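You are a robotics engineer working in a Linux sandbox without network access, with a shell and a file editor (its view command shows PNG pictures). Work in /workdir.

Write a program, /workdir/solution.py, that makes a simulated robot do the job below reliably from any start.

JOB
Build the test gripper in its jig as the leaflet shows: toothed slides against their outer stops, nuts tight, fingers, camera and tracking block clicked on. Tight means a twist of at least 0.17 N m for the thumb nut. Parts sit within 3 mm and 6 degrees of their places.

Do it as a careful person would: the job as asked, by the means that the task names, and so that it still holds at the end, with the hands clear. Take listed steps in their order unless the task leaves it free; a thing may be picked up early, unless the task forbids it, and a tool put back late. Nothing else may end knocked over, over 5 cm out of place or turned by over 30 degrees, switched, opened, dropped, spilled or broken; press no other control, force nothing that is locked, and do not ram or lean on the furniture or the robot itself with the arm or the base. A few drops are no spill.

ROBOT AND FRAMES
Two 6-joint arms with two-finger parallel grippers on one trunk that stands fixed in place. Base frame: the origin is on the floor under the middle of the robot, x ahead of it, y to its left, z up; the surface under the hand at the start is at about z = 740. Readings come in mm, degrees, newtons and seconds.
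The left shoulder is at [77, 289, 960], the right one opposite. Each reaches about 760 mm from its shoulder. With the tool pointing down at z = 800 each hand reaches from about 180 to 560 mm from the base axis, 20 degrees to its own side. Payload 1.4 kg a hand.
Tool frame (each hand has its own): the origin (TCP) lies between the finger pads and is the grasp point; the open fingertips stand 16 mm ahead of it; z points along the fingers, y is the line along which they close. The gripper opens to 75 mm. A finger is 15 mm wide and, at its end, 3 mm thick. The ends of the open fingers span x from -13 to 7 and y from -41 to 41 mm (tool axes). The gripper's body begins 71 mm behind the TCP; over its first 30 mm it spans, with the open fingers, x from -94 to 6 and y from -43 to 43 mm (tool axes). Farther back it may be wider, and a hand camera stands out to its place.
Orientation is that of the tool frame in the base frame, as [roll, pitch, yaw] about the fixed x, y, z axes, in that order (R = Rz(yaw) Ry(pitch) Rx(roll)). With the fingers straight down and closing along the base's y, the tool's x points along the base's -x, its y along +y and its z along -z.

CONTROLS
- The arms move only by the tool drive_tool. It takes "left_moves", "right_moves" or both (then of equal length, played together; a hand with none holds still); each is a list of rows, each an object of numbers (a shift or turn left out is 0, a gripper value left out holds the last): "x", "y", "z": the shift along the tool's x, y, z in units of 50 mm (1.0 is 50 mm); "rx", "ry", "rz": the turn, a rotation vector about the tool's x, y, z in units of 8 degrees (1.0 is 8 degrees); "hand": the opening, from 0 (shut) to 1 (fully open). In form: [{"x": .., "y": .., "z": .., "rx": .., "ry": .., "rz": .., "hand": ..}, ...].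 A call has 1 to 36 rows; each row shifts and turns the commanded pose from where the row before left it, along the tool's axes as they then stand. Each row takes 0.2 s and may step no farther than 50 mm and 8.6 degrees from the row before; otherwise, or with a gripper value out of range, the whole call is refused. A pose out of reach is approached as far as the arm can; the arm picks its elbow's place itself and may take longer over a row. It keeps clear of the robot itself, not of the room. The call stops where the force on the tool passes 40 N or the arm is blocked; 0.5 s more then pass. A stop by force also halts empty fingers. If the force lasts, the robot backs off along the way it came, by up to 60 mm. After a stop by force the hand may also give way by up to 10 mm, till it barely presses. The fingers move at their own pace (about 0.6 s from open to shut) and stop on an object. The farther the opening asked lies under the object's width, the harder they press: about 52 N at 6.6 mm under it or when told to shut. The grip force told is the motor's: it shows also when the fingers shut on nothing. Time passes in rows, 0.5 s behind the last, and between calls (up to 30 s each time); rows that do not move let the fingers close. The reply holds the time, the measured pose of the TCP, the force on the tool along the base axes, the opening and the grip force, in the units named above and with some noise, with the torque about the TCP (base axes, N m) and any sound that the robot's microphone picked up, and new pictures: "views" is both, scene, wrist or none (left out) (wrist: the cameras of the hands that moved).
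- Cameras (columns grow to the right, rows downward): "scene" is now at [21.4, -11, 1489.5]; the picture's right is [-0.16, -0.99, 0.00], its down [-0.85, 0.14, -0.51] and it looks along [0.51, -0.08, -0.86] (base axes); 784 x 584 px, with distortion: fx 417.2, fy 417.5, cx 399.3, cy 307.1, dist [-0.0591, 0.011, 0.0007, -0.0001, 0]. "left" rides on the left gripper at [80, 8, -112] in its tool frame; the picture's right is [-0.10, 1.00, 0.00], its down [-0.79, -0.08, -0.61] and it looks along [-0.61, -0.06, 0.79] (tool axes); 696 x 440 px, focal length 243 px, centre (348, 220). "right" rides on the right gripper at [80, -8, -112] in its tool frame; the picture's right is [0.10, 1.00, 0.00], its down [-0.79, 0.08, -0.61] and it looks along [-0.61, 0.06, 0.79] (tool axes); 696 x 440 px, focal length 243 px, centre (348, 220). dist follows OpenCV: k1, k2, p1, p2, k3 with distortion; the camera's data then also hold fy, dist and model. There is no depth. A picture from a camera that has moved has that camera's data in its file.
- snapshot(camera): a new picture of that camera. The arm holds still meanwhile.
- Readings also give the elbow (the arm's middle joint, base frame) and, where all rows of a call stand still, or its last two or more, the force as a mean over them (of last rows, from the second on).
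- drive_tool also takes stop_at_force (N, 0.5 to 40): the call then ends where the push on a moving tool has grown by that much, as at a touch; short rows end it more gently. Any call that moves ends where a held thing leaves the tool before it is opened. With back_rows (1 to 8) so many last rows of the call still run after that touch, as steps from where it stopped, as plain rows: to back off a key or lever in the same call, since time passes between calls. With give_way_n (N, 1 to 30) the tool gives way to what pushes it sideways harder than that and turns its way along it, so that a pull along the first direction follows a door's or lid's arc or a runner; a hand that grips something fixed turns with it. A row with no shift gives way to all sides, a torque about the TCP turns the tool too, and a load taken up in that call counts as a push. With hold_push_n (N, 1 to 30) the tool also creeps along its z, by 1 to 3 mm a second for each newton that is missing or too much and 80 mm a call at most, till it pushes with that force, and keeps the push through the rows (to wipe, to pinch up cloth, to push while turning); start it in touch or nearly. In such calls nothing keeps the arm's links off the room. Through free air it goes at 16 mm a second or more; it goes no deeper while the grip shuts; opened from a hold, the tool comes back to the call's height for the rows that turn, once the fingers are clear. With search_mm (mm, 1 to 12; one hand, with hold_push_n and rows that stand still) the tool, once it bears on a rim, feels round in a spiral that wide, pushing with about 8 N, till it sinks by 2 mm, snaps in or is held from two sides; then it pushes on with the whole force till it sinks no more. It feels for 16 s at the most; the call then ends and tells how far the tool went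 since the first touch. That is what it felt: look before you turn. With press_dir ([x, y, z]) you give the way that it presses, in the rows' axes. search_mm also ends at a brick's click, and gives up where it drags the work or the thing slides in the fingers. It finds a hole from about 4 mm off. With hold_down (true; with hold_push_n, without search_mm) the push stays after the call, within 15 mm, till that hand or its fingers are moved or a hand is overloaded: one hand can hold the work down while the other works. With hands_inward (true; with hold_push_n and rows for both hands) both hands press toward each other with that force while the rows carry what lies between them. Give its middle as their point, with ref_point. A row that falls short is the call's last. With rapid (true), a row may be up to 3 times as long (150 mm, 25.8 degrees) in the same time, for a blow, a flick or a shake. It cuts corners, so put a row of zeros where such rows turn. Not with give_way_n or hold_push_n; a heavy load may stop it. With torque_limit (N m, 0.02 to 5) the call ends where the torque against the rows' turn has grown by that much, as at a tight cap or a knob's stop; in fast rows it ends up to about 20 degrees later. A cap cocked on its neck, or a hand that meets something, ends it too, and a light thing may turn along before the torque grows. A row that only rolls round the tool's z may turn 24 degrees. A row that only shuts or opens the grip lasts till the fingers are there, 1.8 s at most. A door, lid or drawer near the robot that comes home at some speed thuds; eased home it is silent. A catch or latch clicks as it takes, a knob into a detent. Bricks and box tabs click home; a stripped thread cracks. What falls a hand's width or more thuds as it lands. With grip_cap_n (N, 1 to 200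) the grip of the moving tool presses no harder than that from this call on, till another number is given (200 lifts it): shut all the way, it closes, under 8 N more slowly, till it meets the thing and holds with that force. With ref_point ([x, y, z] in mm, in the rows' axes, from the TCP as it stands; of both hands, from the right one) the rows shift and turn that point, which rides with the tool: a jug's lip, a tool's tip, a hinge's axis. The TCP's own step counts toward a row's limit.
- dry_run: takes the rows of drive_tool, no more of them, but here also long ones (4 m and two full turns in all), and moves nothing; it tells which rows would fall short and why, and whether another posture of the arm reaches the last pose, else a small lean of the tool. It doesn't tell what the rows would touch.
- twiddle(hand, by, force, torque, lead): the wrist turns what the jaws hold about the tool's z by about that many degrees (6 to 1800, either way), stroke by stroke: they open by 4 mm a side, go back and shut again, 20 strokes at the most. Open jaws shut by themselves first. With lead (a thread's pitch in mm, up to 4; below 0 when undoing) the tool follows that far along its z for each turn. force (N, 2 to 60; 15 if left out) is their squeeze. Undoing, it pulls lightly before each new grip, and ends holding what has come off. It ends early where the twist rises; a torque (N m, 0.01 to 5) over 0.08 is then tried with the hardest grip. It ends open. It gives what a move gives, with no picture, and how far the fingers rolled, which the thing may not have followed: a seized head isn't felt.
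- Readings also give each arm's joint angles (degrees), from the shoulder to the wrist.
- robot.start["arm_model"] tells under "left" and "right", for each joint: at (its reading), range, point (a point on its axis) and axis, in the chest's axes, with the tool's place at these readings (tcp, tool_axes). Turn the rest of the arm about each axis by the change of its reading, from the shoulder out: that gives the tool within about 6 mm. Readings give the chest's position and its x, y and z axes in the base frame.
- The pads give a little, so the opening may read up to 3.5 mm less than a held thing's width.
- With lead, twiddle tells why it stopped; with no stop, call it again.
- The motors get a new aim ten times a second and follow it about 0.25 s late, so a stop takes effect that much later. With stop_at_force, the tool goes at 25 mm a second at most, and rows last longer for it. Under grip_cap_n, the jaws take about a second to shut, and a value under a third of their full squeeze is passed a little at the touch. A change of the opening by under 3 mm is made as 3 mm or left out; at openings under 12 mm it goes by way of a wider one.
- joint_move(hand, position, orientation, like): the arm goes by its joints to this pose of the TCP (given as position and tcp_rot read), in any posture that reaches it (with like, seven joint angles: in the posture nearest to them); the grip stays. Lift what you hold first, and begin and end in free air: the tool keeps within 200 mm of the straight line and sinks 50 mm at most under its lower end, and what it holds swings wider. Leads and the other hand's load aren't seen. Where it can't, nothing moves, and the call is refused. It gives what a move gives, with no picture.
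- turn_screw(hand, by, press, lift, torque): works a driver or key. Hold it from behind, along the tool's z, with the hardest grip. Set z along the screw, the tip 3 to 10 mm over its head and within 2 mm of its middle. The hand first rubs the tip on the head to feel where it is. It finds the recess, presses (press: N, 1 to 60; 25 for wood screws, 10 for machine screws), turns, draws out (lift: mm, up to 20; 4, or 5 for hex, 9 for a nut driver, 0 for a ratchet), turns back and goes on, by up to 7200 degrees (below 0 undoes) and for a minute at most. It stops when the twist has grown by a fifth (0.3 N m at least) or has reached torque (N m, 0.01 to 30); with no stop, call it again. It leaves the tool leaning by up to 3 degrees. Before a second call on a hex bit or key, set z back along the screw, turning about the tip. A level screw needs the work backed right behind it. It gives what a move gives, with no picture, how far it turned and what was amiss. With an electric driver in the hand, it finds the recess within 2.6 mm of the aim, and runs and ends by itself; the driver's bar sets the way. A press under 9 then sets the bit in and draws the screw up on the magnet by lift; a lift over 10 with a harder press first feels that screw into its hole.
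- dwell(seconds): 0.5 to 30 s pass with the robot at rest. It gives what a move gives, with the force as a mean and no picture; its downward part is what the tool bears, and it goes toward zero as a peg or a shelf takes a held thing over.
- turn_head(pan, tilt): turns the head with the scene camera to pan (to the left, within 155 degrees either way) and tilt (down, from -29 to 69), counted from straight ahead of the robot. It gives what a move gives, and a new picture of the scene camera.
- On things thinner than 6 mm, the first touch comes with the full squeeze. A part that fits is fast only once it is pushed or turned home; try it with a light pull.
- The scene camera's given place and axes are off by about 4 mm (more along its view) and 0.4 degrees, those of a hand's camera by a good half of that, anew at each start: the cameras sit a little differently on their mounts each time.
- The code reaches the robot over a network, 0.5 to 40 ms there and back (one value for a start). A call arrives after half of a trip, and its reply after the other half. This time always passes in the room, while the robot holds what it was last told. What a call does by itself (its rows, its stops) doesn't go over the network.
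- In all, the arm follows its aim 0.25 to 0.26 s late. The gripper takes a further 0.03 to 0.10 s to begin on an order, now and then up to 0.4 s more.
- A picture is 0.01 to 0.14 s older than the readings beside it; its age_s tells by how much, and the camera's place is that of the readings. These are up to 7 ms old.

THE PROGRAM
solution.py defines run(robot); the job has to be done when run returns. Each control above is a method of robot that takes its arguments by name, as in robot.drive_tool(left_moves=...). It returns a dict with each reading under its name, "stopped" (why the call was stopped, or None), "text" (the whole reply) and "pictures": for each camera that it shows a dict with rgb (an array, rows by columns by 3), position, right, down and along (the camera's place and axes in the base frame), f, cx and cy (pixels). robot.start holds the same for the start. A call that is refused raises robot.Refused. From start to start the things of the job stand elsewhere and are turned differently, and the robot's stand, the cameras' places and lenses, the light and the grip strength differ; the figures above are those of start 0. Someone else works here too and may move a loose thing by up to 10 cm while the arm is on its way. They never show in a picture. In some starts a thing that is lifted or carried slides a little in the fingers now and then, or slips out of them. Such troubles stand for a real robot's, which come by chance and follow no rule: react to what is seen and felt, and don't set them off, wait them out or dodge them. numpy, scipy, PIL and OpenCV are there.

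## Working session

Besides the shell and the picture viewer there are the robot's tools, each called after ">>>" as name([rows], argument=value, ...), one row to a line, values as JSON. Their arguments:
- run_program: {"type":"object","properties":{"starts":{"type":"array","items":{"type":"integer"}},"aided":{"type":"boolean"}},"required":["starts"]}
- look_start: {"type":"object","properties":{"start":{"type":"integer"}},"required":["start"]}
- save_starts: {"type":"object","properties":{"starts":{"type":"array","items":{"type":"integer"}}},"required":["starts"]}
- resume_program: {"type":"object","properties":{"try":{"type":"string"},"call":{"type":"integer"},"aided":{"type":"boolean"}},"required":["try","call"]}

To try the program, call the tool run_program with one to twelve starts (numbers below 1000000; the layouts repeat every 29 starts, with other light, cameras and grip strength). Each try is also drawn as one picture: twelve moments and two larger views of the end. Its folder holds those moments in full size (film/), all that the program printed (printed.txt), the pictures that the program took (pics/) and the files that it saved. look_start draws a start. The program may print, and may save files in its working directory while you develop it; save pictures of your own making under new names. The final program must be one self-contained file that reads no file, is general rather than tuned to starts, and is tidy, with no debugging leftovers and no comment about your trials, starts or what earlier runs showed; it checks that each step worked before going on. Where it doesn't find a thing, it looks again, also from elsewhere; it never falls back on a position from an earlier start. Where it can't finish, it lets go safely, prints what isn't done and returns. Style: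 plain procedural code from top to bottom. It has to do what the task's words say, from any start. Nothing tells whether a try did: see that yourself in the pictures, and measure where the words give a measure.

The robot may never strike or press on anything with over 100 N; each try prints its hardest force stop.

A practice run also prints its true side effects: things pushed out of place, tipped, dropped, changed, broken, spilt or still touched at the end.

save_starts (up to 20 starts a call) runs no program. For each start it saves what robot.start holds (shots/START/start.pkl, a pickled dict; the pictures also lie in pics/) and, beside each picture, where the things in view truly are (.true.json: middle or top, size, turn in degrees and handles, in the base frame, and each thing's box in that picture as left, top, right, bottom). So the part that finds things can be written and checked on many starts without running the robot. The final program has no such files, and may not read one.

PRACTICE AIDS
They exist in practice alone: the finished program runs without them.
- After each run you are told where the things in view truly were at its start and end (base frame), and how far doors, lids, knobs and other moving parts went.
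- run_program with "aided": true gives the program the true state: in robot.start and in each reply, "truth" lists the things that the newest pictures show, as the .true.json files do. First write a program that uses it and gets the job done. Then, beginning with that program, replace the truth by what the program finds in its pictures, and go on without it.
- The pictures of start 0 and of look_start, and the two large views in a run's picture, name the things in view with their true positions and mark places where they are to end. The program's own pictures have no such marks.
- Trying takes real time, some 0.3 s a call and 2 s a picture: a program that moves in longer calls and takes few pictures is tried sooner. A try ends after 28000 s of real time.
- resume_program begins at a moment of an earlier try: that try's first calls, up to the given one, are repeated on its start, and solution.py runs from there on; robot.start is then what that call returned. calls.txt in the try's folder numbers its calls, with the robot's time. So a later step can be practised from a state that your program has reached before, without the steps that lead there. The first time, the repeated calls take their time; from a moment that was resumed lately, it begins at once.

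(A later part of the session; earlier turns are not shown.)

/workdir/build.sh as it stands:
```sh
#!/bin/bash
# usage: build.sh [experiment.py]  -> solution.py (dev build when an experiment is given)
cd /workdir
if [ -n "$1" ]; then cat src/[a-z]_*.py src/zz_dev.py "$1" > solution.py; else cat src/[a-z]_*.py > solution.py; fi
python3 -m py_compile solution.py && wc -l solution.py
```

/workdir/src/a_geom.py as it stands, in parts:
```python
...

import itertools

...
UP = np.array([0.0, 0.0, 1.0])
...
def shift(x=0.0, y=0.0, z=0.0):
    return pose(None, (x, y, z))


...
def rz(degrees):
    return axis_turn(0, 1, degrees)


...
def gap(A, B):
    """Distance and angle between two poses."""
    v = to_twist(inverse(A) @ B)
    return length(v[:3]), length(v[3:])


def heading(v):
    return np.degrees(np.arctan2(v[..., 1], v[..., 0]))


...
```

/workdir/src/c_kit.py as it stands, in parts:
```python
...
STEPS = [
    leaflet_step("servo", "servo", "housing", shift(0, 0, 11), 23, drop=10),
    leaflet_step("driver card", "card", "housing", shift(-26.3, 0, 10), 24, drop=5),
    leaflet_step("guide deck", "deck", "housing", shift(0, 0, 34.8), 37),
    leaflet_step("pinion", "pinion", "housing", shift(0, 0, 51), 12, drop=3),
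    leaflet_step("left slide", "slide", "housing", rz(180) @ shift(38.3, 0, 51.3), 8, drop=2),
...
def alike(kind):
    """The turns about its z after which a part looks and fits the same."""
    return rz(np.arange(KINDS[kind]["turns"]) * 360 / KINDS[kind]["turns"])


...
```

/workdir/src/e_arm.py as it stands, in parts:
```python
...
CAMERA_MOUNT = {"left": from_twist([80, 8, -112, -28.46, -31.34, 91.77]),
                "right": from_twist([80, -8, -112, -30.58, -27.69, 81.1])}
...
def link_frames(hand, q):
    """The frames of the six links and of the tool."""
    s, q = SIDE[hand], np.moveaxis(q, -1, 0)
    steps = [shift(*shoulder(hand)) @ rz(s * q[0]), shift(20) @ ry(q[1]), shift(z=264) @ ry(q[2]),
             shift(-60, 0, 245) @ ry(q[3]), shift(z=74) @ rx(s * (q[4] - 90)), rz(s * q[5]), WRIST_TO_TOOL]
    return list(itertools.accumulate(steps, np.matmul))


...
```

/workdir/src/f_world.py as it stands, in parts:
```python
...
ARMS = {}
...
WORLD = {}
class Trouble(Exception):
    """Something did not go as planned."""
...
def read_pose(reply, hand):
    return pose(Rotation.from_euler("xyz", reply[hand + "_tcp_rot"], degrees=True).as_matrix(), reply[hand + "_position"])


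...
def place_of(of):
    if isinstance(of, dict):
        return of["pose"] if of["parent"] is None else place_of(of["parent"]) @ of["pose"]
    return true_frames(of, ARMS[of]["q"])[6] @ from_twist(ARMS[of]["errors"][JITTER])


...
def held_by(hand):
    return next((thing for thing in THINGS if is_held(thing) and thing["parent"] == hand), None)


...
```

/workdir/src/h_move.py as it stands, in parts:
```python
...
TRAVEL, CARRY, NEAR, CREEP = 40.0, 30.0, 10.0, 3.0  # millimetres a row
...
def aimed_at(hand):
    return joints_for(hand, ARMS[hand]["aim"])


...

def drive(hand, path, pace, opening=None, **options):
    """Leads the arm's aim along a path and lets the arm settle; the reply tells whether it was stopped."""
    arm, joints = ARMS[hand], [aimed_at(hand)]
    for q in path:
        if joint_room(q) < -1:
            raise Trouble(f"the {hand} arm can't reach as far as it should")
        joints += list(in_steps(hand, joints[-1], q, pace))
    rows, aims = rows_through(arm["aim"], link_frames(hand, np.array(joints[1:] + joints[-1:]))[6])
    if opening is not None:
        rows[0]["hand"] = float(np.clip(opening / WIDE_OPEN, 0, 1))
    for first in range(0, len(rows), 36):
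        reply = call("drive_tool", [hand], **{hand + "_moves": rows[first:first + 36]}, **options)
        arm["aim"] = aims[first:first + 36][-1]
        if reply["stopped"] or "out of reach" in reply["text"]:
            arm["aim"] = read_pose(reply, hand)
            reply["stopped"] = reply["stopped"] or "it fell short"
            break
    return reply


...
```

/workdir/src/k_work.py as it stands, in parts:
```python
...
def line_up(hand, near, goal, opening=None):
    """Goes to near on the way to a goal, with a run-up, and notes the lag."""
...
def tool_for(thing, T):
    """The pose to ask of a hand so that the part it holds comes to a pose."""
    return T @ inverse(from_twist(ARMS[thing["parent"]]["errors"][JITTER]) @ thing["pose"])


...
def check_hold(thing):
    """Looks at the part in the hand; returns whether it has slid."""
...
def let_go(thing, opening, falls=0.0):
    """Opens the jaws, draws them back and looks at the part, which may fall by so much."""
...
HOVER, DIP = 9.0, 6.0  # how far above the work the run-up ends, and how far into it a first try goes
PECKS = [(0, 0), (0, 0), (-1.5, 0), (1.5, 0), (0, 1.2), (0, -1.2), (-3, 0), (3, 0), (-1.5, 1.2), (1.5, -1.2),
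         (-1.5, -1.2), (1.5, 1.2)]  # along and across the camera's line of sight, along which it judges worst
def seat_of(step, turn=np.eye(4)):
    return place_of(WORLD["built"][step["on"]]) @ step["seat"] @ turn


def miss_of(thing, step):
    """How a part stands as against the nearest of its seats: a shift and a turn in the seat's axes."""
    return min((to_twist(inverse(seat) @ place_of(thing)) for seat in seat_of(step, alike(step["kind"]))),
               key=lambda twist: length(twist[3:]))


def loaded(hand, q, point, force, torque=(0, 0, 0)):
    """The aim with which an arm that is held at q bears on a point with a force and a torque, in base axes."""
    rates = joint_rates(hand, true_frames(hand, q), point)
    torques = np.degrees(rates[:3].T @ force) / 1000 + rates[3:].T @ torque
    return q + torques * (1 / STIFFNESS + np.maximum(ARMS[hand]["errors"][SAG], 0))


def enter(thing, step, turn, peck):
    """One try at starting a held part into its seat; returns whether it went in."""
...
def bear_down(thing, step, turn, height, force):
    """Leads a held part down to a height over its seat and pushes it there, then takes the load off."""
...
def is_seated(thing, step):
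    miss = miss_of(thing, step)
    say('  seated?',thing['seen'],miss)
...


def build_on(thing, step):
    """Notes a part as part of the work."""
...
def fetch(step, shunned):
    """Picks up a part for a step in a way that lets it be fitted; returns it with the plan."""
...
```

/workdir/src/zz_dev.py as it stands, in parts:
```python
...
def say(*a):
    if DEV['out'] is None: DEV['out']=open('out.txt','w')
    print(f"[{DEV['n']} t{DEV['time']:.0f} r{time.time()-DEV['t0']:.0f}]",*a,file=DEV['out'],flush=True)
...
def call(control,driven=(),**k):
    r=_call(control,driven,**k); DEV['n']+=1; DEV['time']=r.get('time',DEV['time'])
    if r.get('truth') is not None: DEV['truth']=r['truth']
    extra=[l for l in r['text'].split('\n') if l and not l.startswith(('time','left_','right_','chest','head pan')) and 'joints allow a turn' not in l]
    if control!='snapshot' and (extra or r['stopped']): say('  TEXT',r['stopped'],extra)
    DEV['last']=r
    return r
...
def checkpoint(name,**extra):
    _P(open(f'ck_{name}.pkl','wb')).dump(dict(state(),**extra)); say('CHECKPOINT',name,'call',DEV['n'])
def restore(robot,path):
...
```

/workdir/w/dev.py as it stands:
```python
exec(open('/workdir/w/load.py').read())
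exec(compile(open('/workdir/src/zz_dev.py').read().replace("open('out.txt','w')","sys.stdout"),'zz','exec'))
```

```bash
cd /workdir && cat src/k_work.py src/l_nuts.py src/zz_dev.py x/13.py
```

```text
# ---------------------------------------------------------------------------
# Taking hold of a part, setting it down and letting go
# The joints trail their aim by friction. After a run-up they do so alike each time, so it can be allowed for.
# ---------------------------------------------------------------------------


def run_up(hand, near, goal, opening):
    """A joint offset from which every joint comes to near the way it goes on to the goal."""
    q, around = readings_for(hand, near), surroundings(hand)
    back = readings_for(hand, between(near, goal, -1 / gap(near, goal)[0])) - q
    for distance in (15, 25, 35):
        offset = np.where(back > 0, 1, -1) * np.maximum(distance * np.abs(back), 2 * SLACK + 0.3)
        offset = np.clip(q + offset, JOINT_LOW + 1, JOINT_HIGH - 1) - q
        if room_at(hand, q + offset, around, opening, 10.0) > 5:
            break
    return offset


def note_lag(hand, share=0.6):
    arm = ARMS[hand]
    arm["lag"] = share * (arm["q"] - aimed_at(hand)) + (1 - share) * arm.get("lag", 0)


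def line_up(hand, near, goal, opening=None):
    """Goes to near on the way to a goal, with a run-up, and notes the lag."""
    q = readings_for(hand, near)
    ARMS[hand]["run-up"] = run_up(hand, near, goal, opening)
    travel(hand, q + ARMS[hand]["run-up"], opening)
    move(hand, [q], NEAR)
    note_lag(hand, 1)


def close_in(hand, near, goal):
    """Goes back to repeat the run-up, and on through near to the goal."""
    arm, q = ARMS[hand], readings_for(hand, near)
    path = np.vstack([q, q + arm["run-up"], q, straight(hand, near, goal)])
    move(hand, path - arm["lag"], NEAR)


def go_straight(hand, goal, pace=NEAR):
    move(hand, straight(hand, place_of(hand), goal), pace)


def tool_for(thing, T):
    """The pose to ask of a hand so that the part it holds comes to a pose."""
    return T @ inverse(from_twist(ARMS[thing["parent"]]["errors"][JITTER]) @ thing["pose"])


def reach_for(thing, plan):
    """Sets the open jaws round a part."""
    hand, before = plan["hand"], place_of(thing)
    park(OTHER[hand])
    line_up(hand, standoff(before @ plan["tool"]), before @ plan["tool"], plan["opening"])
    look(hand)
    if not thing["seen"] or gap(before, place_of(thing))[0] > 6:
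        raise Trouble(f"the {thing['kind']} is not where it was")
    for allowed in (1.3, 1.8, 3.0):
        goal = place_of(thing) @ plan["tool"]
        close_in(hand, standoff(goal), goal)
        note_lag(hand)
        look(hand)
        say('  at grasp: miss',to_twist(inverse(place_of(thing) @ plan["tool"]) @ place_of(hand)),'lag',ARMS[hand]['lag'])
        miss = gap(place_of(thing) @ plan["tool"], place_of(hand))[0]
        if thing["seen"] is False or miss > 8:
            break
        if miss < allowed:
            return
    raise Trouble(f"the jaws did not get round the {thing['kind']}")


def grip(thing, plan):
    """Shuts the jaws on a part, which they centre and turn square to themselves."""
    hand = plan["hand"]
    set_jaws(hand, 0)
    say('  width',ARMS[hand]["opening"],plan["width"],DEV['last'][hand+'_grasp_force'])
    if not -5 < ARMS[hand]["opening"] - plan["width"] < 2.5:
        raise Trouble(f"the jaws did not close on the {thing['kind']} as planned")
    hand_over(thing, hand)
    loosen(thing, place_of(hand), [0.25, 3, 0.25, 4, 1, 4])
    frame = thing["pose"] @ plan["grip"]
    pinched = turn_onto(frame[:3, 1], Y_AXIS) @ frame
    pinched[:3, 3] = frame[:3, 3] * [1, 0, 1]
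    hold_to(thing, plan["grip"], pinched, [50, 0.3, 50, 1.5, 50, 1.5])
    if KINDS[thing["kind"]].get("rolls"):
        loosen(thing, place_of(thing), [0, 0, 0, 0, 0, 6])
    ARMS[hand]["width"] = ARMS[hand]["opening"]


def check_hold(thing):
    """Looks at the part in the hand; returns whether it has slid."""
    hand, before = thing["parent"], thing["pose"]
    look(hand)
    if ARMS[hand]["opening"] < ARMS[hand]["width"] - 3:
        raise Trouble(f"the {thing['kind']} slipped out of the hand")
    distance, angle = gap(before, thing["pose"])
    return distance > 1.5 or angle > 1.5


def pick(thing, plan):
    hand = plan["hand"]
    reach_for(thing, plan)
    grip(thing, plan)
    go_straight(hand, shift(z=plan["lift"]) @ place_of(hand))
    check_hold(thing)
    say('  in hand',thing['seen'],to_twist(plan["tool"] @ thing["pose"]),np.sqrt(np.diag(WORLD['cov'])[thing['slot']]))


def let_go(thing, opening, falls=0.0):
    """Opens the jaws, draws them back and looks at the part, which may fall by so much."""
    hand = thing["parent"]
    hand_over(thing, None)
    thing.pop("play", None)
    set_jaws(hand, opening)
    thing["pose"] = shift(z=-falls) @ thing["pose"]
    loosen(thing, np.eye(4), [0.7, 0.7, 0.7 + falls / 3, 1.5, 1.5, 1.5])
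    go_straight(hand, standoff(place_of(hand)))
    look(hand)


def set_down(thing, T, opening):
    """Stands a held part on the table."""
    hand = thing["parent"]
    for _ in range(3):
        line_up(hand, tool_for(thing, shift(z=15) @ T), tool_for(thing, T))
        if not check_hold(thing):
            break
    close_in(hand, tool_for(thing, shift(z=15) @ T), tool_for(thing, shift(z=-2.5) @ T))
    let_go(thing, opening)


# ---------------------------------------------------------------------------
# Fitting a part into its seat
# ---------------------------------------------------------------------------

HOVER, DIP = 9.0, 6.0  # how far above the work the run-up ends, and how far into it a first try goes
PECKS = [(0, 0), (0, 0), (-1.5, 0), (1.5, 0), (0, 1.2), (0, -1.2), (-3, 0), (3, 0), (-1.5, 1.2), (1.5, -1.2),
         (-1.5, -1.2), (1.5, 1.2)]  # along and across the camera's line of sight, along which it judges worst


def seat_of(step, turn=np.eye(4)):
    return place_of(WORLD["built"][step["on"]]) @ step["seat"] @ turn


def miss_of(thing, step):
    """How a part stands as against the nearest of its seats: a shift and a turn in the seat's axes."""
    return min((to_twist(inverse(seat) @ place_of(thing)) for seat in seat_of(step, alike(step["kind"]))),
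               key=lambda twist: length(twist[3:]))


def loaded(hand, q, point, force, torque=(0, 0, 0)):
    """The aim with which an arm that is held at q bears on a point with a force and a torque, in base axes."""
    rates = joint_rates(hand, true_frames(hand, q), point)
    torques = np.degrees(rates[:3].T @ force) / 1000 + rates[3:].T @ torque
    return q + torques * (1 / STIFFNESS + np.maximum(ARMS[hand]["errors"][SAG], 0))


def enter(thing, step, turn, peck):
    """One try at starting a held part into its seat; returns whether it went in."""
    hand, entry = thing["parent"], step["entry"]

    def at(height):
        return tool_for(thing, shift(*peck, height) @ seat_of(step, turn))

    for allowed in (0.8, 1.0, 1.3, 2.0, 3.0):
        close_in(hand, at(entry + HOVER), at(entry + 4))
        note_lag(hand)
        check_hold(thing)
        say('  hover',peck,miss_of(thing,step),ARMS[hand]['lag'])
        if length((place_of(thing) - shift(*peck) @ seat_of(step))[:2, 3]) < allowed:
            break
    move(hand, straight(hand, place_of(hand), at(entry - DIP)) - ARMS[hand]["lag"], NEAR)
    check_hold(thing)
    say('  dip',miss_of(thing,step))
    return miss_of(thing, step)[2] < (entry + max(entry - DIP, step["free"])) / 2


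def bear_down(thing, step, turn, height, force):
    """Leads a held part down to a height over its seat and pushes it there, then takes the load off."""
    hand = thing["parent"]
    goal = tool_for(thing, shift(z=height - 1) @ seat_of(step, turn))
    path = straight(hand, place_of(hand), goal) - ARMS[hand]["lag"]
    move(hand, path, NEAR)
    say('  down',miss_of(thing,step),ARMS[hand]['force'])
    if force:
        move(hand, [loaded(hand, path[-1], place_of(thing)[:3, 3], -force * UP)], NEAR)
        say('  pushed',miss_of(thing,step),ARMS[hand]['force'])
        move(hand, [loaded(hand, path[-1], place_of(thing)[:3, 3], -1.0 * UP)], TRAVEL)
    check_hold(thing)
    say('  eased',miss_of(thing,step),ARMS[hand]['force'])


def lowest_hold(thing, step, turn, opening):
    """How far over its seat a part has to be let go for the jaws to stay clear of the work."""
    around = thing_shapes()
    for height in np.arange(0, step["drop"], 1.0):
        tool = shift(z=height) @ seat_of(step, turn) @ inverse(thing["pose"])
        if all(clearance(jaw_shapes(tool, width), around, 1.0) > 0.7 for width in (ARMS[thing["parent"]]["opening"], opening)):
            return height
    return step["drop"]


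def put_in(thing, step, plan):
    """Fits a held part into its seat and lets go of it."""
    hand, turn = thing["parent"], alike(step["kind"])[plan["seat"]]
    for _ in range(3):
        near = tool_for(thing, shift(z=step["entry"] + HOVER + 3) @ seat_of(step, turn))
        line_up(hand, near, shift(z=-10) @ near)
        if not check_hold(thing):
            break
    sight = rz(heading((place_of(thing) - place_of(hand) @ CAMERA_MOUNT[hand])[:, 3]))[:2, :2]
    for peck in PECKS:
        if enter(thing, step, turn, sight @ peck):
            if step["kind"] == "nut":
                return let_go(thing, plan["release"])
            height = lowest_hold(thing, step, turn, plan["release"])
            thing["play"] = [0, 0, 3, 0, 0, 0]
            for force in (0, step["push"]):
                bear_down(thing, step, turn, height, force)
                if miss_of(thing, step)[2] < height + 2.5:
                    return let_go(thing, plan["release"], max(0.0, miss_of(thing, step)[2]))
            go_straight(hand, tool_for(thing, shift(z=step["entry"] + HOVER) @ seat_of(step, turn)))
            del thing["play"]
    raise Trouble(f"the {step['label']} does not go in")


def is_seated(thing, step):
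    miss = miss_of(thing, step)
    say('  seated?',thing['seen'],miss)
    return bool(thing["seen"]) and length(miss[:2]) < 2 and abs(miss[2]) < 2.2 and length(miss[3:]) < 3.5


def build_on(thing, step):
    """Notes a part as part of the work."""
    mate = WORLD["built"][step["on"]]
    hand_over(thing, mate)
    seat = min(step["seat"] @ alike(step["kind"]), key=lambda seat: gap(seat, thing["pose"])[1])
    hold_to(thing, np.eye(4), seat, [0.3, 0.3, 0.3, 0.4, 0.4, 0.7])
    WORLD["built"][step["label"]] = thing
    loosen(WORLD["housing"], np.eye(4), [0.3, 0.3, 0.03, 0.05, 0.05, 0.2])


def fetch(step, shunned):
    """Picks up a part for a step in a way that lets it be fitted; returns it with the plan."""
    for _ in range(5):
        seats = list(shift(z=step["drop"]) @ seat_of(step, alike(step["kind"])))
        parts = [thing for thing in things_of(step["kind"]) if thing["parent"] is None]
        for thing in parts:
            if thing["kind"] == "pinion":
                find_bore(thing)
        plans = [(plan_grasp(thing, seats, step["entry"] + 25 - step["drop"], shunned), thing) for thing in parts]
        plan, thing = min(plans, key=lambda pair: pair[0]["cost"] + REGRASP_COST * pair[0]["chain"])
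        plan["lift"] = LIFT
        say(step['label'],brief(plan))
        pick(thing, plan)
        if plan["seat"] is not None:
            return thing, plan
        set_down(thing, plan["to"], plan["release"])
        say('  set down',thing['seen'],to_twist(inverse(plan['to'])@place_of(thing)))
    raise Trouble(f"the {step['label']} could not be taken in a useful way")


# ---------------------------------------------------------------------------
# The thumb nuts: a leaning hand turns them stroke by stroke about their studs
# ---------------------------------------------------------------------------

STROKE_STEP, NUT_OPENING, NUT_PITCH = 7.0, 41.0, 1.0
TIGHT, FIRM = 0.22, 0.4  # twists as read, in N m; the reading is less than 0.05 too high


def plan_strokes(nut, step):
    """The hand and the tool's poses on the seated nut, in clockwise order, of the longest free stroke."""
    around, choices = thing_shapes(nut) + WORLD["clutter"], []
    for hand, lean in itertools.product(HANDS, range(10, 61, 10)):
        tools = rz(-np.arange(0, 480, STROKE_STEP)) @ shift(z=14) @ ry(180 - lean) @ shift(1.5, 0, -11)
        q, count = readings_for(hand, seat_of(step, tools)), 0
        for i in range(len(tools)):
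            free = (joint_room(q[i]) > 7 and q[i, 2] > 55
                    and clearance(arm_shapes(hand, q[i], NUT_OPENING), around, 2.5) >= 2.5)
            count = min(count + 1, 18) if free else 0
            if count > 3:
                cost = lean / 10 - count + np.maximum(80 - q[i + 1 - count:i + 1, 2], 0).mean() / 8
                choices.append((cost, hand, tools[i + 1 - count:i + 1]))
    if not choices:
        raise Trouble(f"there is no room to turn the {step['label']}")
    return min(choices, key=lambda choice: choice[0])[1:]


def stroke(nut, step, hand, tools):
    """Grips the nut and turns it, lets go and swings back over it; returns the twist at the stroke's end."""
    arm, seat = ARMS[hand], shift(z=max(0.0, miss_of(nut, step)[2])) @ seat_of(step)
    move(hand, [readings_for(hand, seat @ tools[0]) - arm["lag"]], NEAR)
    note_lag(hand, 0.4)
    set_jaws(hand, 0)
    gripped = abs(arm["opening"] - 24) < 3
    reply = drive(hand, readings_for(hand, seat @ tools), TRAVEL) if gripped else None
    turned = np.argmin([gap(seat @ tool, place_of(hand))[1] for tool in tools])
    set_jaws(hand, NUT_OPENING)
    move(hand, readings_for(hand, shift(z=10) @ seat @ tools[turned::-1]) - arm["lag"], TRAVEL)
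    if not gripped:
        raise Trouble(f"the jaws missed the {step['label']}")
    say('  stroke',turned,reply[hand + "_wrist_torque"],arm['lag'])
    return reply[hand + "_wrist_torque"][2]


def screw_down(nut, step):
    """Turns a nut that stands on its stud until it is down and tight."""
    hand, tools = plan_strokes(nut, step)
    park(OTHER[hand])
    first = shift(z=miss_of(nut, step)[2]) @ seat_of(step, tools[0])
    line_up(hand, shift(z=10) @ first, first, NUT_OPENING)
    per_stroke = NUT_PITCH * STROKE_STEP * (len(tools) - 1) / 360
    say('  strokes',hand,len(tools),angle_between(tools[0][:3,2],-UP),readings_for(hand,seat_of(step,tools[[0,-1]])))
    twists = []
    for count in range(int((miss_of(nut, step)[2] + 3) / per_stroke * 1.3) + 6):
        if count % 4 == 0:
            loosen(nut, np.eye(4), [0.2, 0.2, 0.3 + 4 * per_stroke, 0.5, 0.5, 0])
            look(hand)
            say('  nut',nut['seen'],miss_of(nut,step))
            if nut["seen"] is False or length(miss_of(nut, step)[:2]) > 3:
                raise Trouble(f"the {step['label']} is off its stud")
        twists.append(stroke(nut, step, hand, tools))
        if max(twists) > FIRM or sum(twist > TIGHT for twist in twists) >= 3:
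            loosen(nut, np.eye(4), [0.2, 0.2, 1, 0.5, 0.5, 0])
            go_straight(hand, standoff(place_of(hand)))
            look(hand)
            return
    raise Trouble(f"the {step['label']} does not get tight")


# ======== development harness (not part of the final program) ========
import pickle, time, os, sys, traceback
np.set_printoptions(suppress=True,precision=2,linewidth=200,legacy='1.25')
DEV=dict(n=0,out=None,views=0,log=[],t0=time.time(),time=0,keep=False)
def say(*a):
    if DEV['out'] is None: DEV['out']=open('out.txt','w')
    print(f"[{DEV['n']} t{DEV['time']:.0f} r{time.time()-DEV['t0']:.0f}]",*a,file=DEV['out'],flush=True)
_call=call
def call(control,driven=(),**k):
    r=_call(control,driven,**k); DEV['n']+=1; DEV['time']=r.get('time',DEV['time'])
    if r.get('truth') is not None: DEV['truth']=r['truth']
    extra=[l for l in r['text'].split('\n') if l and not l.startswith(('time','left_','right_','chest','head pan')) and 'joints allow a turn' not in l]
    if control!='snapshot' and (extra or r['stopped']): say('  TEXT',r['stopped'],extra)
    DEV['last']=r
    return r
def state():
    return dict(ARMS=ARMS,THINGS=[{k:v for k,v in t.items()} for t in THINGS] and THINGS,WORLD={k:v for k,v in WORLD.items() if k!='robot'},n=DEV['n'])
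class _P(pickle.Pickler):
    def persistent_id(s,o):
        if isinstance(o,dict) and 'probes' in o:
            return next((k for k in KINDS if KINDS[k]['shape'] is o),None)
class _U(pickle.Unpickler):
    def persistent_load(s,k): return KINDS[k]['shape']
def checkpoint(name,**extra):
    _P(open(f'ck_{name}.pkl','wb')).dump(dict(state(),**extra)); say('CHECKPOINT',name,'call',DEV['n'])
def restore(robot,path):
    d=_U(open(path,'rb')).load(); ARMS.clear(); ARMS.update(d['ARMS']); THINGS[:]=d['THINGS']; WORLD.clear(); WORLD.update(d['WORLD'],robot=robot); DEV['n']=d['n']; DEV['last']=robot and robot.start; return d
_look=look
def look(camera):
    before=list(THINGS); v=_look(camera)
    gone=[t['kind'] for t in before if not any(t is u for u in THINGS)]
    say('  look',camera,' '.join(DEV.pop('ms',[])),('GONE '+str(gone)) if gone else '')
    DEV['views']+=1
    S=blockers(v); names=[next((k for k in KINDS if KINDS[k]['shape'] is b),None) for b,T in S]
    pickle.dump(dict(camera=camera,C=camera_located(v)[0],told=v['told'],f=v['f'],centre=v['centre'],things=[(n,T) for n,(b,T) in zip(names,S) if n],
        hands={h:(place_of(h),ARMS[h]['opening']) for h in HANDS},png=cv2.imencode('.jpg',v['rgb'],[1,96,cv2.IMWRITE_JPEG_SAMPLING_FACTOR,0x111111])[1]),open(f"v{DEV['n']:04d}.pkl",'wb'))
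    return v
_fit_located=fit_located
def fit_located(*a,**k):
    f=_fit_located(*a,**k); DEV['fit']=f; return f
_measure=measure
def measure(view,thing,*a,**k):
    r=_measure(view,thing,*a,**k); f=DEV['fit']
    if f and (view['camera']!='scene' or not r): DEV.setdefault('ms',[]).append(f"{thing['kind'][:4]}{'' if r else '?' if r is None else '!'}{f['met']*100:.0f}"+(f"/{f['surprise']:.0f}" if f['surprise']>9 else ''))
    return r
_recognise=recognise
def recognise(view,patch):
    t0=time.time(); t=_recognise(view,patch)
    say('  recognise',patch['place'].round(),round(patch['area']),patch['colours'],'->',t and (t['kind'],t['pose'][2,:3].round(2)),round(time.time()-t0,1)); return t
def report():
    for h in HANDS: say(h,'\n',ARMS[h]['errors'][:4])
    for t in THINGS: say(t['kind'],middle_of(t).round(1),round(heading(place_of(t)[:3,0]),1),place_of(t)[2,:3])
def rel(thing,step):
    H=WORLD['housing']; T,rates=relative(located(H),located(thing))
    seat=min(step['seat']@alike(step['kind']),key=lambda S:gap(S,T)[1])
    return f"miss {to_twist(inverse(seat)@T)} sd {np.sqrt(np.diag(rates@WORLD['cov']@rates.T))} F {ARMS[thing['parent']]['force'] if is_held(thing) else ''}"
def brief(p):
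    T=p['to']@p['tool']; return f"plan {p['hand']} chain {p['chain']} cost {float(p['cost']):.1f} w {p['width']} {p['opening']} {p['release']} grip {p['grip'][:3,3]} tcp {p['tool'][:3,3]} lean {angle_between(T[:3,2],-UP):.0f} q {readings_for(p['hand'],T).round()}"
def resync():
    for hand in HANDS:
        T=link_frames(hand,ARMS[hand]['q'])[6]; T[:3,3]=T[:3,3].round(1); e=Rotation.from_matrix(T[:3,:3]).as_euler('xyz',degrees=True).round(1); T[:3,:3]=Rotation.from_euler('xyz',e,degrees=True).as_matrix()
        call('joint_move',[hand],hand=hand,position=T[:3,3].tolist(),orientation=e.tolist()); ARMS[hand]['aim']=T
def ramp(thing,step,plan):
    hand, turn = thing['parent'], alike(step['kind'])[plan['seat']]
    near = tool_for(thing, shift(z=step["entry"] + HOVER + 3) @ seat_of(step, turn))
    line_up(hand, near, shift(z=-10) @ near); check_hold(thing)
    sight = rz(heading((place_of(thing) - place_of(hand) @ CAMERA_MOUNT[hand])[:, 3]))[:2, :2]
    for peck in PECKS:
        if enter(thing, step, turn, sight @ peck): break
    thing["play"] = [0, 0, 3, 0, 0, 0]
    bear_down(thing,step,turn,0,0); base=aimed_at(hand)
    for f in (4,8,12,16,20,25,30):
        r=drive(hand,[loaded(hand,base,place_of(thing)[:3,3],-f*UP)],NEAR); say(f,miss_of(thing,step),ARMS[hand]['force'],r['stopped'])
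        if 'click' in r['text']: break
    move(hand,[base],NEAR); check_hold(thing); say('after',miss_of(thing,step))
    let_go(thing,plan['release']); is_seated(thing,step); build_on(thing,step)
def run(robot):
    try:
        d=restore(robot,'/workdir/runs/044_start0/ck_held10.pkl'); plan=d['plan']
        ramp(held_by(plan['hand']),STEPS[10],plan); checkpoint('done10')
        for i in range(11,15):
            thing,plan=fetch(STEPS[i],[]); checkpoint(f'held{i}',plan=plan)
            ramp(thing,STEPS[i],plan); checkpoint(f'done{i}')
    except Exception: say(traceback.format_exc())
```

```bash
cd /workdir && ./o 045 260 | tail -60; cat runs/045_start0/calls.txt | tail -70 | cut -c1-200
```

```text
[691 t1263 r537]   TEXT stopped in row 5 (right hand): the arm was blocked; the commanded pose is now the measured one ['stops so far: 2', 'stopped in row 5 (right hand): the arm was blocked; the commanded pose is now the measured one']
[691 t1263 r537] 12 [-0.2  -3.43  3.09 -1.12 -0.6  -1.17] [-0.3  0.7 -1. ] stopped in row 5 (right hand): the arm was blocked; the commanded pose is now the measured one
[692 t1267 r542]   TEXT stopped in row 17 (right hand): the arm was blocked; the commanded pose is now the measured one ['heard: snap', 'stops so far: 3', 'stopped in row 17 (right hand): the arm was blocked; the commanded pose is now the measured one']
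[692 t1267 r542] 16 [ 0.03 -1.99  1.29 -0.43 -2.23  0.17] [ 0.   0.2 -0.2] stopped in row 17 (right hand): the arm was blocked; the commanded pose is now the measured one
[693 t1272 r549]   TEXT stopped in row 20 (right hand): the arm was blocked; the commanded pose is now the measured one ['stops so far: 4', 'stopped in row 20 (right hand): the arm was blocked; the commanded pose is now the measured one']
[693 t1272 r549] 20 [-1.04 -1.6  -0.1  -1.01 -1.89  0.69] [-5.4 -2.6  6.4] stopped in row 20 (right hand): the arm was blocked; the commanded pose is now the measured one
[694 t1278 r557]   TEXT stopped in row 25 (right hand): the arm was blocked; the commanded pose is now the measured one ['stops so far: 5', 'stopped in row 25 (right hand): the arm was blocked; the commanded pose is now the measured one']
[694 t1278 r557] 25 [ 0.12 -1.27 -0.14 -1.12 -1.63  1.07] [-3.1 -1.7  4.2] stopped in row 25 (right hand): the arm was blocked; the commanded pose is now the measured one
[695 t1284 r565]   TEXT stopped in row 28 (right hand): the arm was blocked; the commanded pose is now the measured one ['stops so far: 6', 'stopped in row 28 (right hand): the arm was blocked; the commanded pose is now the measured one']
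[695 t1284 r565] 30 [-0.73  1.23 -0.5  -0.75 -1.83  2.13] [-6.8 -2.9  7.9] stopped in row 28 (right hand): the arm was blocked; the commanded pose is now the measured one
[696 t1286 r567]   TEXT None ['stops so far: 6']
[697 t1286 r568] after [-0.15  3.92  3.01  1.34 -0.57  0.6 ]
[698 t1287 r570]   TEXT None ['stops so far: 6']
[699 t1289 r570]   TEXT None ['stops so far: 6']
[700 t1289 r571]   seated? True [-0.81  4.22  2.28  1.54  0.4   1.24]
[700 t1289 r571] CHECKPOINT done11 call 700
[700 t1289 r572] right finger plan right chain 3 cost 7.5 w 18.2 36.2 36.2 grip [0.  0.  8.5] tcp [-0.   13.53  4.59] lean 10 q [ 45.  43.  97.  28.  86. -12.]
[701 t1294 r573]   TEXT None ['stops so far: 6']
[702 t1296 r573]   TEXT None ['stops so far: 6']
[704 t1299 r574]   TEXT None ['stops so far: 6']
[705 t1299 r575]   at grasp: miss [ 3.41 -0.5  -3.19 -0.06  0.15  0.09] lag [ 0.82  2.09 -3.96  5.04  2.24 -1.21]
[706 t1303 r575]   TEXT None ['stops so far: 6']
[707 t1303 r576]   at grasp: miss [ 1.04 -1.   -1.52 -0.22 -0.14 -0.1 ] lag [ 0.68  1.9  -3.77  5.01  2.09 -1.43]
[708 t1306 r576]   TEXT None ['stops so far: 6']
[709 t1306 r577]   at grasp: miss [-0.34  0.54 -2.1   0.17  0.07 -0.2 ] lag [ 0.78  1.75 -3.79  5.16  2.28 -1.44]
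[710 t1308 r577]   TEXT None ['stops so far: 6']
[710 t1308 r577]   width 17.4 18.2 51.5
[711 t1310 r578]   TEXT None ['stops so far: 6']
[712 t1310 r579]   in hand True [-0.13 -1.79  0.2   0.12  1.24 -0.3 ] [0.21 0.6  0.48 0.62 0.5  1.2 ]
[713 t1316 r581]   TEXT None ['stops so far: 6']
[714 t1317 r582]   TEXT None ['stops so far: 6']
[716 t1319 r584]   TEXT None ['stops so far: 6']
[717 t1321 r584]   TEXT None ['stops so far: 6']
[718 t1323 r585]   TEXT None ['stops so far: 6']
[719 t1323 r586]   set down True [ 3.68 -0.78  0.33  0.83 -3.31 -0.36]
[719 t1323 r586] right finger plan left chain 2 cost 14.3 w 8.1 26.1 26.1 grip [-9.  0. 44.] tcp [-9.   12.87 49.7 ] lean 60 q [ 28.  34. 128. -22.  41. -41.]
[720 t1328 r587]   TEXT None ['right hand out of reach, approached as far as the arm can: row 18 (row 18: joint 4 at its end (1 is at the shoulder); short by 8.0 mm and 1.0 degrees)', 'stops so far: 6']
[720 t1328 r588] Traceback (most recent call last):
  File "solution.py", line 2278, in run
    thing,plan=fetch(STEPS[i],[]); checkpoint(f'held{i}',plan=plan)
               ~~~~~^^^^^^^^^^^^^
  File "solution.py", line 2121, in fetch
    pick(thing, plan)
    ~~~~^^^^^^^^^^^^^
  File "solution.py", line 1968, in pick
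    reach_for(thing, plan)
    ~~~~~~~~~^^^^^^^^^^^^^
  File "solution.py", line 1919, in reach_for
    park(OTHER[hand])
    ~~~~^^^^^^^^^^^^^
  File "solution.py", line 1482, in park
    travel(hand, parked(hand))
    ~~~~~~^^^^^^^^^^^^^^^^^^^^
  File "solution.py", line 1478, in travel
    move(hand, path, CARRY if held_by(hand) else TRAVEL, opening)
    ~~~~^^^^^^^^^^^^^^^^^^^^^^^^^^^^^^^^^^^^^^^^^^^^^^^^^^^^^^^^^
  File "solution.py", line 1409, in move
    raise Trouble(f"the {hand} arm was stopped: {stopped}")
<run_path>.Trouble: the right arm was stopped: it fell short

651 1201.8 s snapshot
652 1203.3 s drive_tool
653 1205.3 s drive_tool
654 1205.3 s snapshot
655 1212.2 s drive_tool
656 1213.3 s drive_tool
657 1213.3 s snapshot
658 1215.8 s drive_tool
659 1217.2 s drive_tool
660 1219.3 s drive_tool
661 1219.3 s snapshot
662 1226.8 s drive_tool
663 1228.0 s drive_tool
664 1228.0 s snapshot
665 1231.0 s drive_tool
666 1231.0 s snapshot
667 1232.5 s drive_tool
668 1234.3 s drive_tool
669 1234.3 s snapshot
670 1240.1 s drive_tool
671 1241.2 s drive_tool
672 1241.3 s snapshot
673 1243.7 s drive_tool
674 1243.8 s snapshot
675 1246.0 s drive_tool
676 1246.0 s snapshot
677 1248.3 s drive_tool
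678 1248.3 s snapshot
679 1250.6 s drive_tool
680 1250.6 s snapshot
681 1252.0 s drive_tool
682 1252.1 s snapshot
683 1254.5 s drive_tool
684 1254.5 s snapshot
685 1255.8 s drive_tool
686 1255.8 s snapshot
687 1257.1 s drive_tool
688 1257.1 s snapshot
689 1259.2 s drive_tool
690 1260.7 s drive_tool
691 1262.7 s drive_tool
692 1267.2 s drive_tool
693 1272.2 s drive_tool
694 1278.2 s drive_tool
695 1284.3 s drive_tool
696 1285.5 s drive_tool
697 1285.5 s snapshot
698 1287.2 s drive_tool
699 1289.0 s drive_tool
700 1289.0 s snapshot
701 1294.3 s drive_tool
702 1295.7 s drive_tool
703 1295.8 s snapshot
704 1299.0 s drive_tool
705 1299.0 s snapshot
706 1302.7 s drive_tool
707 1302.7 s snapshot
708 1306.4 s drive_tool
709 1306.4 s snapshot
710 1307.9 s drive_tool
711 1309.9 s drive_tool
712 1309.9 s snapshot
713 1315.5 s drive_tool
714 1316.6 s drive_tool
715 1316.7 s snapshot
716 1319.3 s drive_tool
717 1320.6 s drive_tool
718 1323.2 s drive_tool
719 1323.2 s snapshot
720 1328.5 s drive_tool
```

```bash
cd /workdir && ./o 045 260 | head -60; ls runs/045_start0 | head -30
```

```text
/workdir/runs/045_start0
[626 t1167 r470]   hover [0. 0.] [-0.75 -0.64 15.37  0.16  0.21  0.22] [ 0.2  -0.67  0.36 -0.11  0.33  0.12]
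[628 t1169 r471]   hover [0. 0.] [ 0.02  0.19 13.38 -0.05 -0.18  0.03] [ 0.16 -0.5   0.16  0.06  0.24  0.05]
[630 t1171 r472]   dip [-0.44  0.02  5.14 -0.11 -0.09 -0.02]
[631 t1172 r473]   down [-0.56 -0.07  0.76 -0.32 -0.02 -0.08] [-0.6  0.4  0.7]
[632 t1172 r474]   eased [-0.26 -0.12  0.85 -0.24  0.01 -0.07] [-0.6  0.4  0.7]
[633 t1174 r476] 4 [-0.36  0.88 -1.33  0.12 -0.09 -0.08] [ 0.4 -0.8  5.2] None
[634 t1175 r477] 8 [-0.27  1.27 -3.18  0.51 -0.4   0.  ] [-0.7 -0.4  8.4] None
[635 t1176 r479] 12 [ 0.09  2.12 -5.05  0.62 -0.17 -0.19] [ 1.5 -0.1 13.6] None
[636 t1178 r481] 16 [ 0.2   2.71 -6.64  0.81 -0.1  -0.04] [-0.1  0.7 16.5] None
[637 t1179 r482]   TEXT None ['heard: snap']
[637 t1179 r482] 20 [ 1.37  2.58 -9.41  1.12 -0.48 -0.2 ] [ 3.  -0.6 20.2] None
[638 t1180 r484] 25 [  2.56   3.42 -11.81   1.41  -0.86  -0.16] [ 0.6  0.5 24.2] None
[639 t1182 r487]   TEXT stopped in row 4 (right hand): the arm was blocked; the commanded pose is now the measured one ['stops so far: 1', 'stopped in row 4 (right hand): the arm was blocked; the commanded pose is now the measured one']
[639 t1182 r487] 30 [ 0.02 -0.68 -0.93 -0.28 -0.08 -0.02] [-2.4 -0.1  3.6] stopped in row 4 (right hand): the arm was blocked; the commanded pose is now the measured one
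[640 t1183 r488]   TEXT None ['stops so far: 1']
[641 t1183 r489] after [-0.28 -0.2  -0.7  -0.12 -0.07 -0.02]
[642 t1185 r490]   TEXT None ['stops so far: 1']
[643 t1186 r490]   TEXT None ['stops so far: 1']
[644 t1186 r491]   seated? True [-0.08  0.1  -0.78  0.66 -0.43  0.51]
[644 t1186 r491] CHECKPOINT done10 call 644
[644 t1186 r493] left finger plan right chain 2 cost 7.3 w 8.1 26.1 26.1 grip [-9.  0. 44.] tcp [-9.   13.53 47.91] lean 10 q [ 44.  44.  93.  36.  79. -73.]
[645 t1193 r495]   TEXT None ['stops so far: 1']
[646 t1194 r495]   TEXT None ['stops so far: 1']
[648 t1198 r496]   TEXT None ['stops so far: 1']
[649 t1198 r497]   at grasp: miss [-0.55 -1.58 -0.48  0.21  0.34 -0.02] lag [ 0.39  0.72 -0.01  0.11  2.54  0.22]
[650 t1202 r498]   TEXT None ['stops so far: 1']
[651 t1202 r498]   at grasp: miss [ 0.56 -0.2  -0.06  0.14  0.06 -0.04] lag [0.37 0.67 0.13 0.06 2.58 0.2 ]
[652 t1203 r499]   TEXT None ['stops so far: 1']
[652 t1203 r499]   width 6.9 8.1 51.5
[653 t1205 r499]   TEXT None ['stops so far: 1']
[654 t1205 r500]   in hand True [-0.02  0.23 -0.59  0.39 -0.03 -0.05] [0.35 0.52 0.35 0.75 0.47 1.09]
[655 t1212 r502]   TEXT None ['stops so far: 1']
[656 t1213 r502]   TEXT None ['stops so far: 1']
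[658 t1216 r504]   TEXT None ['stops so far: 1']
[659 t1217 r504]   TEXT None ['stops so far: 1']
[660 t1219 r504]   TEXT None ['stops so far: 1']
[661 t1219 r505]   set down True [-0.61 -1.15 -0.54 -1.16 -0.23 -0.23]
[661 t1219 r506] left finger plan right chain 1 cost 23.5 w 8.1 26.1 26.1 grip [-9.  0. 44.] tcp [-9.   12.87 49.7 ] lean 60 q [ 37.  34. 109. -21. 121.  24.]
[662 t1227 r508]   TEXT None ['stops so far: 1']
[663 t1228 r508]   TEXT None ['stops so far: 1']
[665 t1231 r509]   TEXT None ['stops so far: 1']
[666 t1231 r510]   at grasp: miss [ 0.93 -0.3   0.17 -0.05  0.2   0.13] lag [ 0.07  2.05 -0.73  0.41  1.97  0.38]
[667 t1232 r510]   TEXT None ['stops so far: 1']
[667 t1232 r510]   width 6.9 8.1 52.2
[668 t1234 r511]   TEXT None ['stops so far: 1']
[669 t1234 r512]   in hand True [ 0.15 -0.52  0.98 -0.11 -0.15 -0.15] [0.28 0.78 0.27 1.24 0.44 0.95]
[669 t1234 r512] CHECKPOINT held11 call 669
[670 t1240 r514]   TEXT None ['stops so far: 1']
[671 t1241 r514]   TEXT None ['stops so far: 1']
[673 t1244 r517]   TEXT None ['stops so far: 1']
[674 t1244 r518]   hover [0. 0.] [-0.05  2.44 12.58  0.42  0.61  0.11] [ 0.26  2.51 -1.11  0.05  0.79 -0.84]
[675 t1246 r519]   TEXT None ['stops so far: 1']
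[676 t1246 r520]   hover [0. 0.] [-1.77  1.4  13.36  0.25  0.31  0.01] [ 0.21  2.5  -0.96  0.12  0.83 -0.9 ]
[677 t1248 r521]   TEXT None ['stops so far: 1']
[678 t1248 r522]   hover [0. 0.] [-1.79  0.51 14.27  0.05  0.21 -0.13] [ 0.19  2.53 -0.78  0.06  0.95 -0.87]
[679 t1251 r522]   TEXT None ['stops so far: 1']
[680 t1251 r523]   hover [0. 0.] [-0.47 -0.08 16.07  0.05  0.31  0.16] [ 0.21  2.54 -0.87  0.23  0.98 -1.  ]
[681 t1252 r524]   TEXT None ['stops so far: 1']
[682 t1252 r525]   dip [ 0.97 -1.69 10.71 -0.4  -0.33 -0.  ]
calls.txt
ck_done10.pkl
ck_done11.pkl
ck_held11.pkl
film
film.png
out.txt
pics
printed.txt
solution.py
v0624.pkl
v0626.pkl
v0628.pkl
v0630.pkl
v0632.pkl
v0641.pkl
v0644.pkl
v0647.pkl
v0649.pkl
v0651.pkl
v0654.pkl
v0657.pkl
v0661.pkl
v0664.pkl
v0666.pkl
v0669.pkl
v0672.pkl
v0674.pkl
v0676.pkl
v0678.pkl
```

```bash
cd /workdir && python3 - <<'E'
import pickle
d=pickle.load(open('shots/0/start.pkl','rb'))
print([k for k in d])
E
cat > x/14.py <<'E'
def ramp(thing,step,plan):
    hand, turn = thing['parent'], alike(step['kind'])[plan['seat']]
    near = tool_for(thing, shift(z=step["entry"] + HOVER + 3) @ seat_of(step, turn))
    line_up(hand, near, shift(z=-10) @ near); check_hold(thing)
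    sight = rz(heading((place_of(thing) - place_of(hand) @ CAMERA_MOUNT[hand])[:, 3]))[:2, :2]
    for peck in PECKS:
        if enter(thing, step, turn, sight @ peck): break
    else: raise Trouble('no')
    thing["play"] = [0, 0, 3, 0, 0, 0]
    bear_down(thing,step,turn,0,0); base=aimed_at(hand); point=place_of(thing)[:3,3]
    for f in (8,12,16,20,25,30):
        aim=loaded(hand,base,point,-f*UP)
        r=drive(hand,[aim,aim,aim,aim,base],CARRY); say(f,gap(link_frames(hand,aim)[6],link_frames(hand,base)[6]),miss_of(thing,step),ARMS[hand]['force'],r['stopped'])
        if 'snap' in r['text']: break
    check_hold(thing); say('after',miss_of(thing,step),ARMS[hand]['q']-aimed_at(hand))
    let_go(thing,plan['release']); is_seated(thing,step); build_on(thing,step)
def run(robot):
    try:
        d=restore(robot,'/workdir/runs/044_start0/ck_held10.pkl'); plan=d['plan']
        ramp(held_by(plan['hand']),STEPS[10],plan); checkpoint('done10')
        for i in range(11,15):
            thing,plan=fetch(STEPS[i],[]); checkpoint(f'held{i}',plan=plan)
            ramp(thing,STEPS[i],plan); checkpoint(f'done{i}')
    except Exception: say(traceback.format_exc())
E
python3 - <<'E'
import re
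p='/workdir/src/h_move.py'; s=open(p).read()
s=s.replace('''            arm["aim"] = read_pose(reply, hand)
            reply["stopped"] = reply["stopped"] or "it fell short"
            break
    return reply
''','''            reset_aim(hand, reply)
            return dict(reply, stopped=reply["stopped"] or "it fell short")
    return reply
''')
s=s.replace('''def drive(hand, path''','''def reset_aim(hand, reply):
    """After a stop the arm's aim is not known; a move by the joints to where it stands sets it anew."""
    ARMS[hand]["aim"] = read_pose(reply, hand)
    with contextlib.suppress(WORLD["robot"].Refused):
        call("joint_move", [hand], hand=hand, position=reply[hand + "_position"], orientation=reply[hand + "_tcp_rot"],
             like=reply[hand + "_joint angles"])


def drive(hand, path''')
open(p,'w').write(s)
p='/workdir/src/a_geom.py'; s=open(p).read()
s=s.replace('import itertools','import contextlib\nimport itertools'); open(p,'w').write(s)
p='/workdir/src/zz_dev.py'; s=open(p).read()
s=s.replace("'chest','head pan')","'chest','head pan','stops so far')"); open(p,'w').write(s)
E
./build.sh x/14.py
```

```text
['stopped', 'text', 'time', 'left_position', 'left_tcp_rot', 'left_ft_force', 'left_wrist_torque', 'left_grip_width', 'left_grasp_force', 'left_joint angles', 'left_elbow', 'right_position', 'right_tcp_rot', 'right_ft_force', 'right_wrist_torque', 'right_grip_width', 'right_grasp_force', 'right_joint angles', 'right_elbow', 'chest position', 'chest axes', 'head pan, tilt', 'pictures', 'arm_model']
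2290 solution.py
```

>>> resume_program(try="044_start0", call=621)

```text
start 0: the program ran to its end; ended at 1382 s after 132 calls; force stops 0; side effects: none; picture: runs/046_start0/film.png
truly, at the start (base frame, mm): servo motor middle [341.0, -209.0, 766.0], turned 135.0 degrees; driver card middle [615.0, -264.0, 762.0], turned -90.0 degrees; guide deck middle [688.0, 214.0, 752.0], turned -138.0 degrees; brass pinion middle [502.0, 133.0, 749.0], turned -148.0 degrees; toothed slide middle [422.0, -191.0, 753.0], turned 32.0 degrees; toothed slide middle [359.0, -365.0, 753.0], turned -116.0 degrees; slotted cover middle [396.0, 163.0, 748.0], turned 18.0 degrees; rubber fingertip middle [346.0, -150.0, 749.0], turned -43.0 degrees; rubber fingertip middle [670.0, -91.0, 749.0], turned -125.0 degrees; thumb nut middle [460.0, -68.0, 748.0], turned -145.0 degrees; gripper finger middle [545.0, -303.0, 748.0], turned -102.0 degrees; thumb nut middle [387.0, -92.0, 748.0], turned 98.0 degrees; gripper finger middle [538.0, -441.0, 748.0], turned 98.0 degrees; wrist camera middle [475.0, -410.0, 752.0], turned 175.0 degrees; tracking block middle [491.0, 211.0, 752.0], turned 39.0 degrees; tennis ball middle [389.0, 310.0, 777.0], turned -92.0 degrees
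truly, at the end (base frame, mm): guide deck middle [545.0, -70.0, 786.0], turned -91.0 degrees; toothed slide middle [553.0, -53.0, 804.0], turned 89.0 degrees; toothed slide middle [537.0, -86.0, 804.0], turned -91.0 degrees; slotted cover middle [545.0, -70.0, 807.0], turned -91.0 degrees; rubber fingertip middle [346.0, -150.0, 749.0], turned -43.0 degrees; rubber fingertip middle [670.0, -91.0, 749.0], turned -125.0 degrees; thumb nut middle [583.0, -70.0, 812.0], turned -169.0 degrees; gripper finger middle [545.0, -34.0, 832.0], turned 89.0 degrees; thumb nut middle [507.0, -70.0, 812.0], turned -132.0 degrees; gripper finger middle [544.0, -105.0, 832.0], turned -92.0 degrees; wrist camera middle [544.0, -140.0, 789.0], turned -91.0 degrees; tracking block middle [545.0, 0.0, 787.0], turned -92.0 degrees; gripper housing middle [545.0, -70.0, 779.0], turned -90.0 degrees; tennis ball middle [389.0, 310.0, 777.0], turned -92.0 degrees; small grey dish middle [389.0, 310.0, 750.0], turned -92.0 degrees
```

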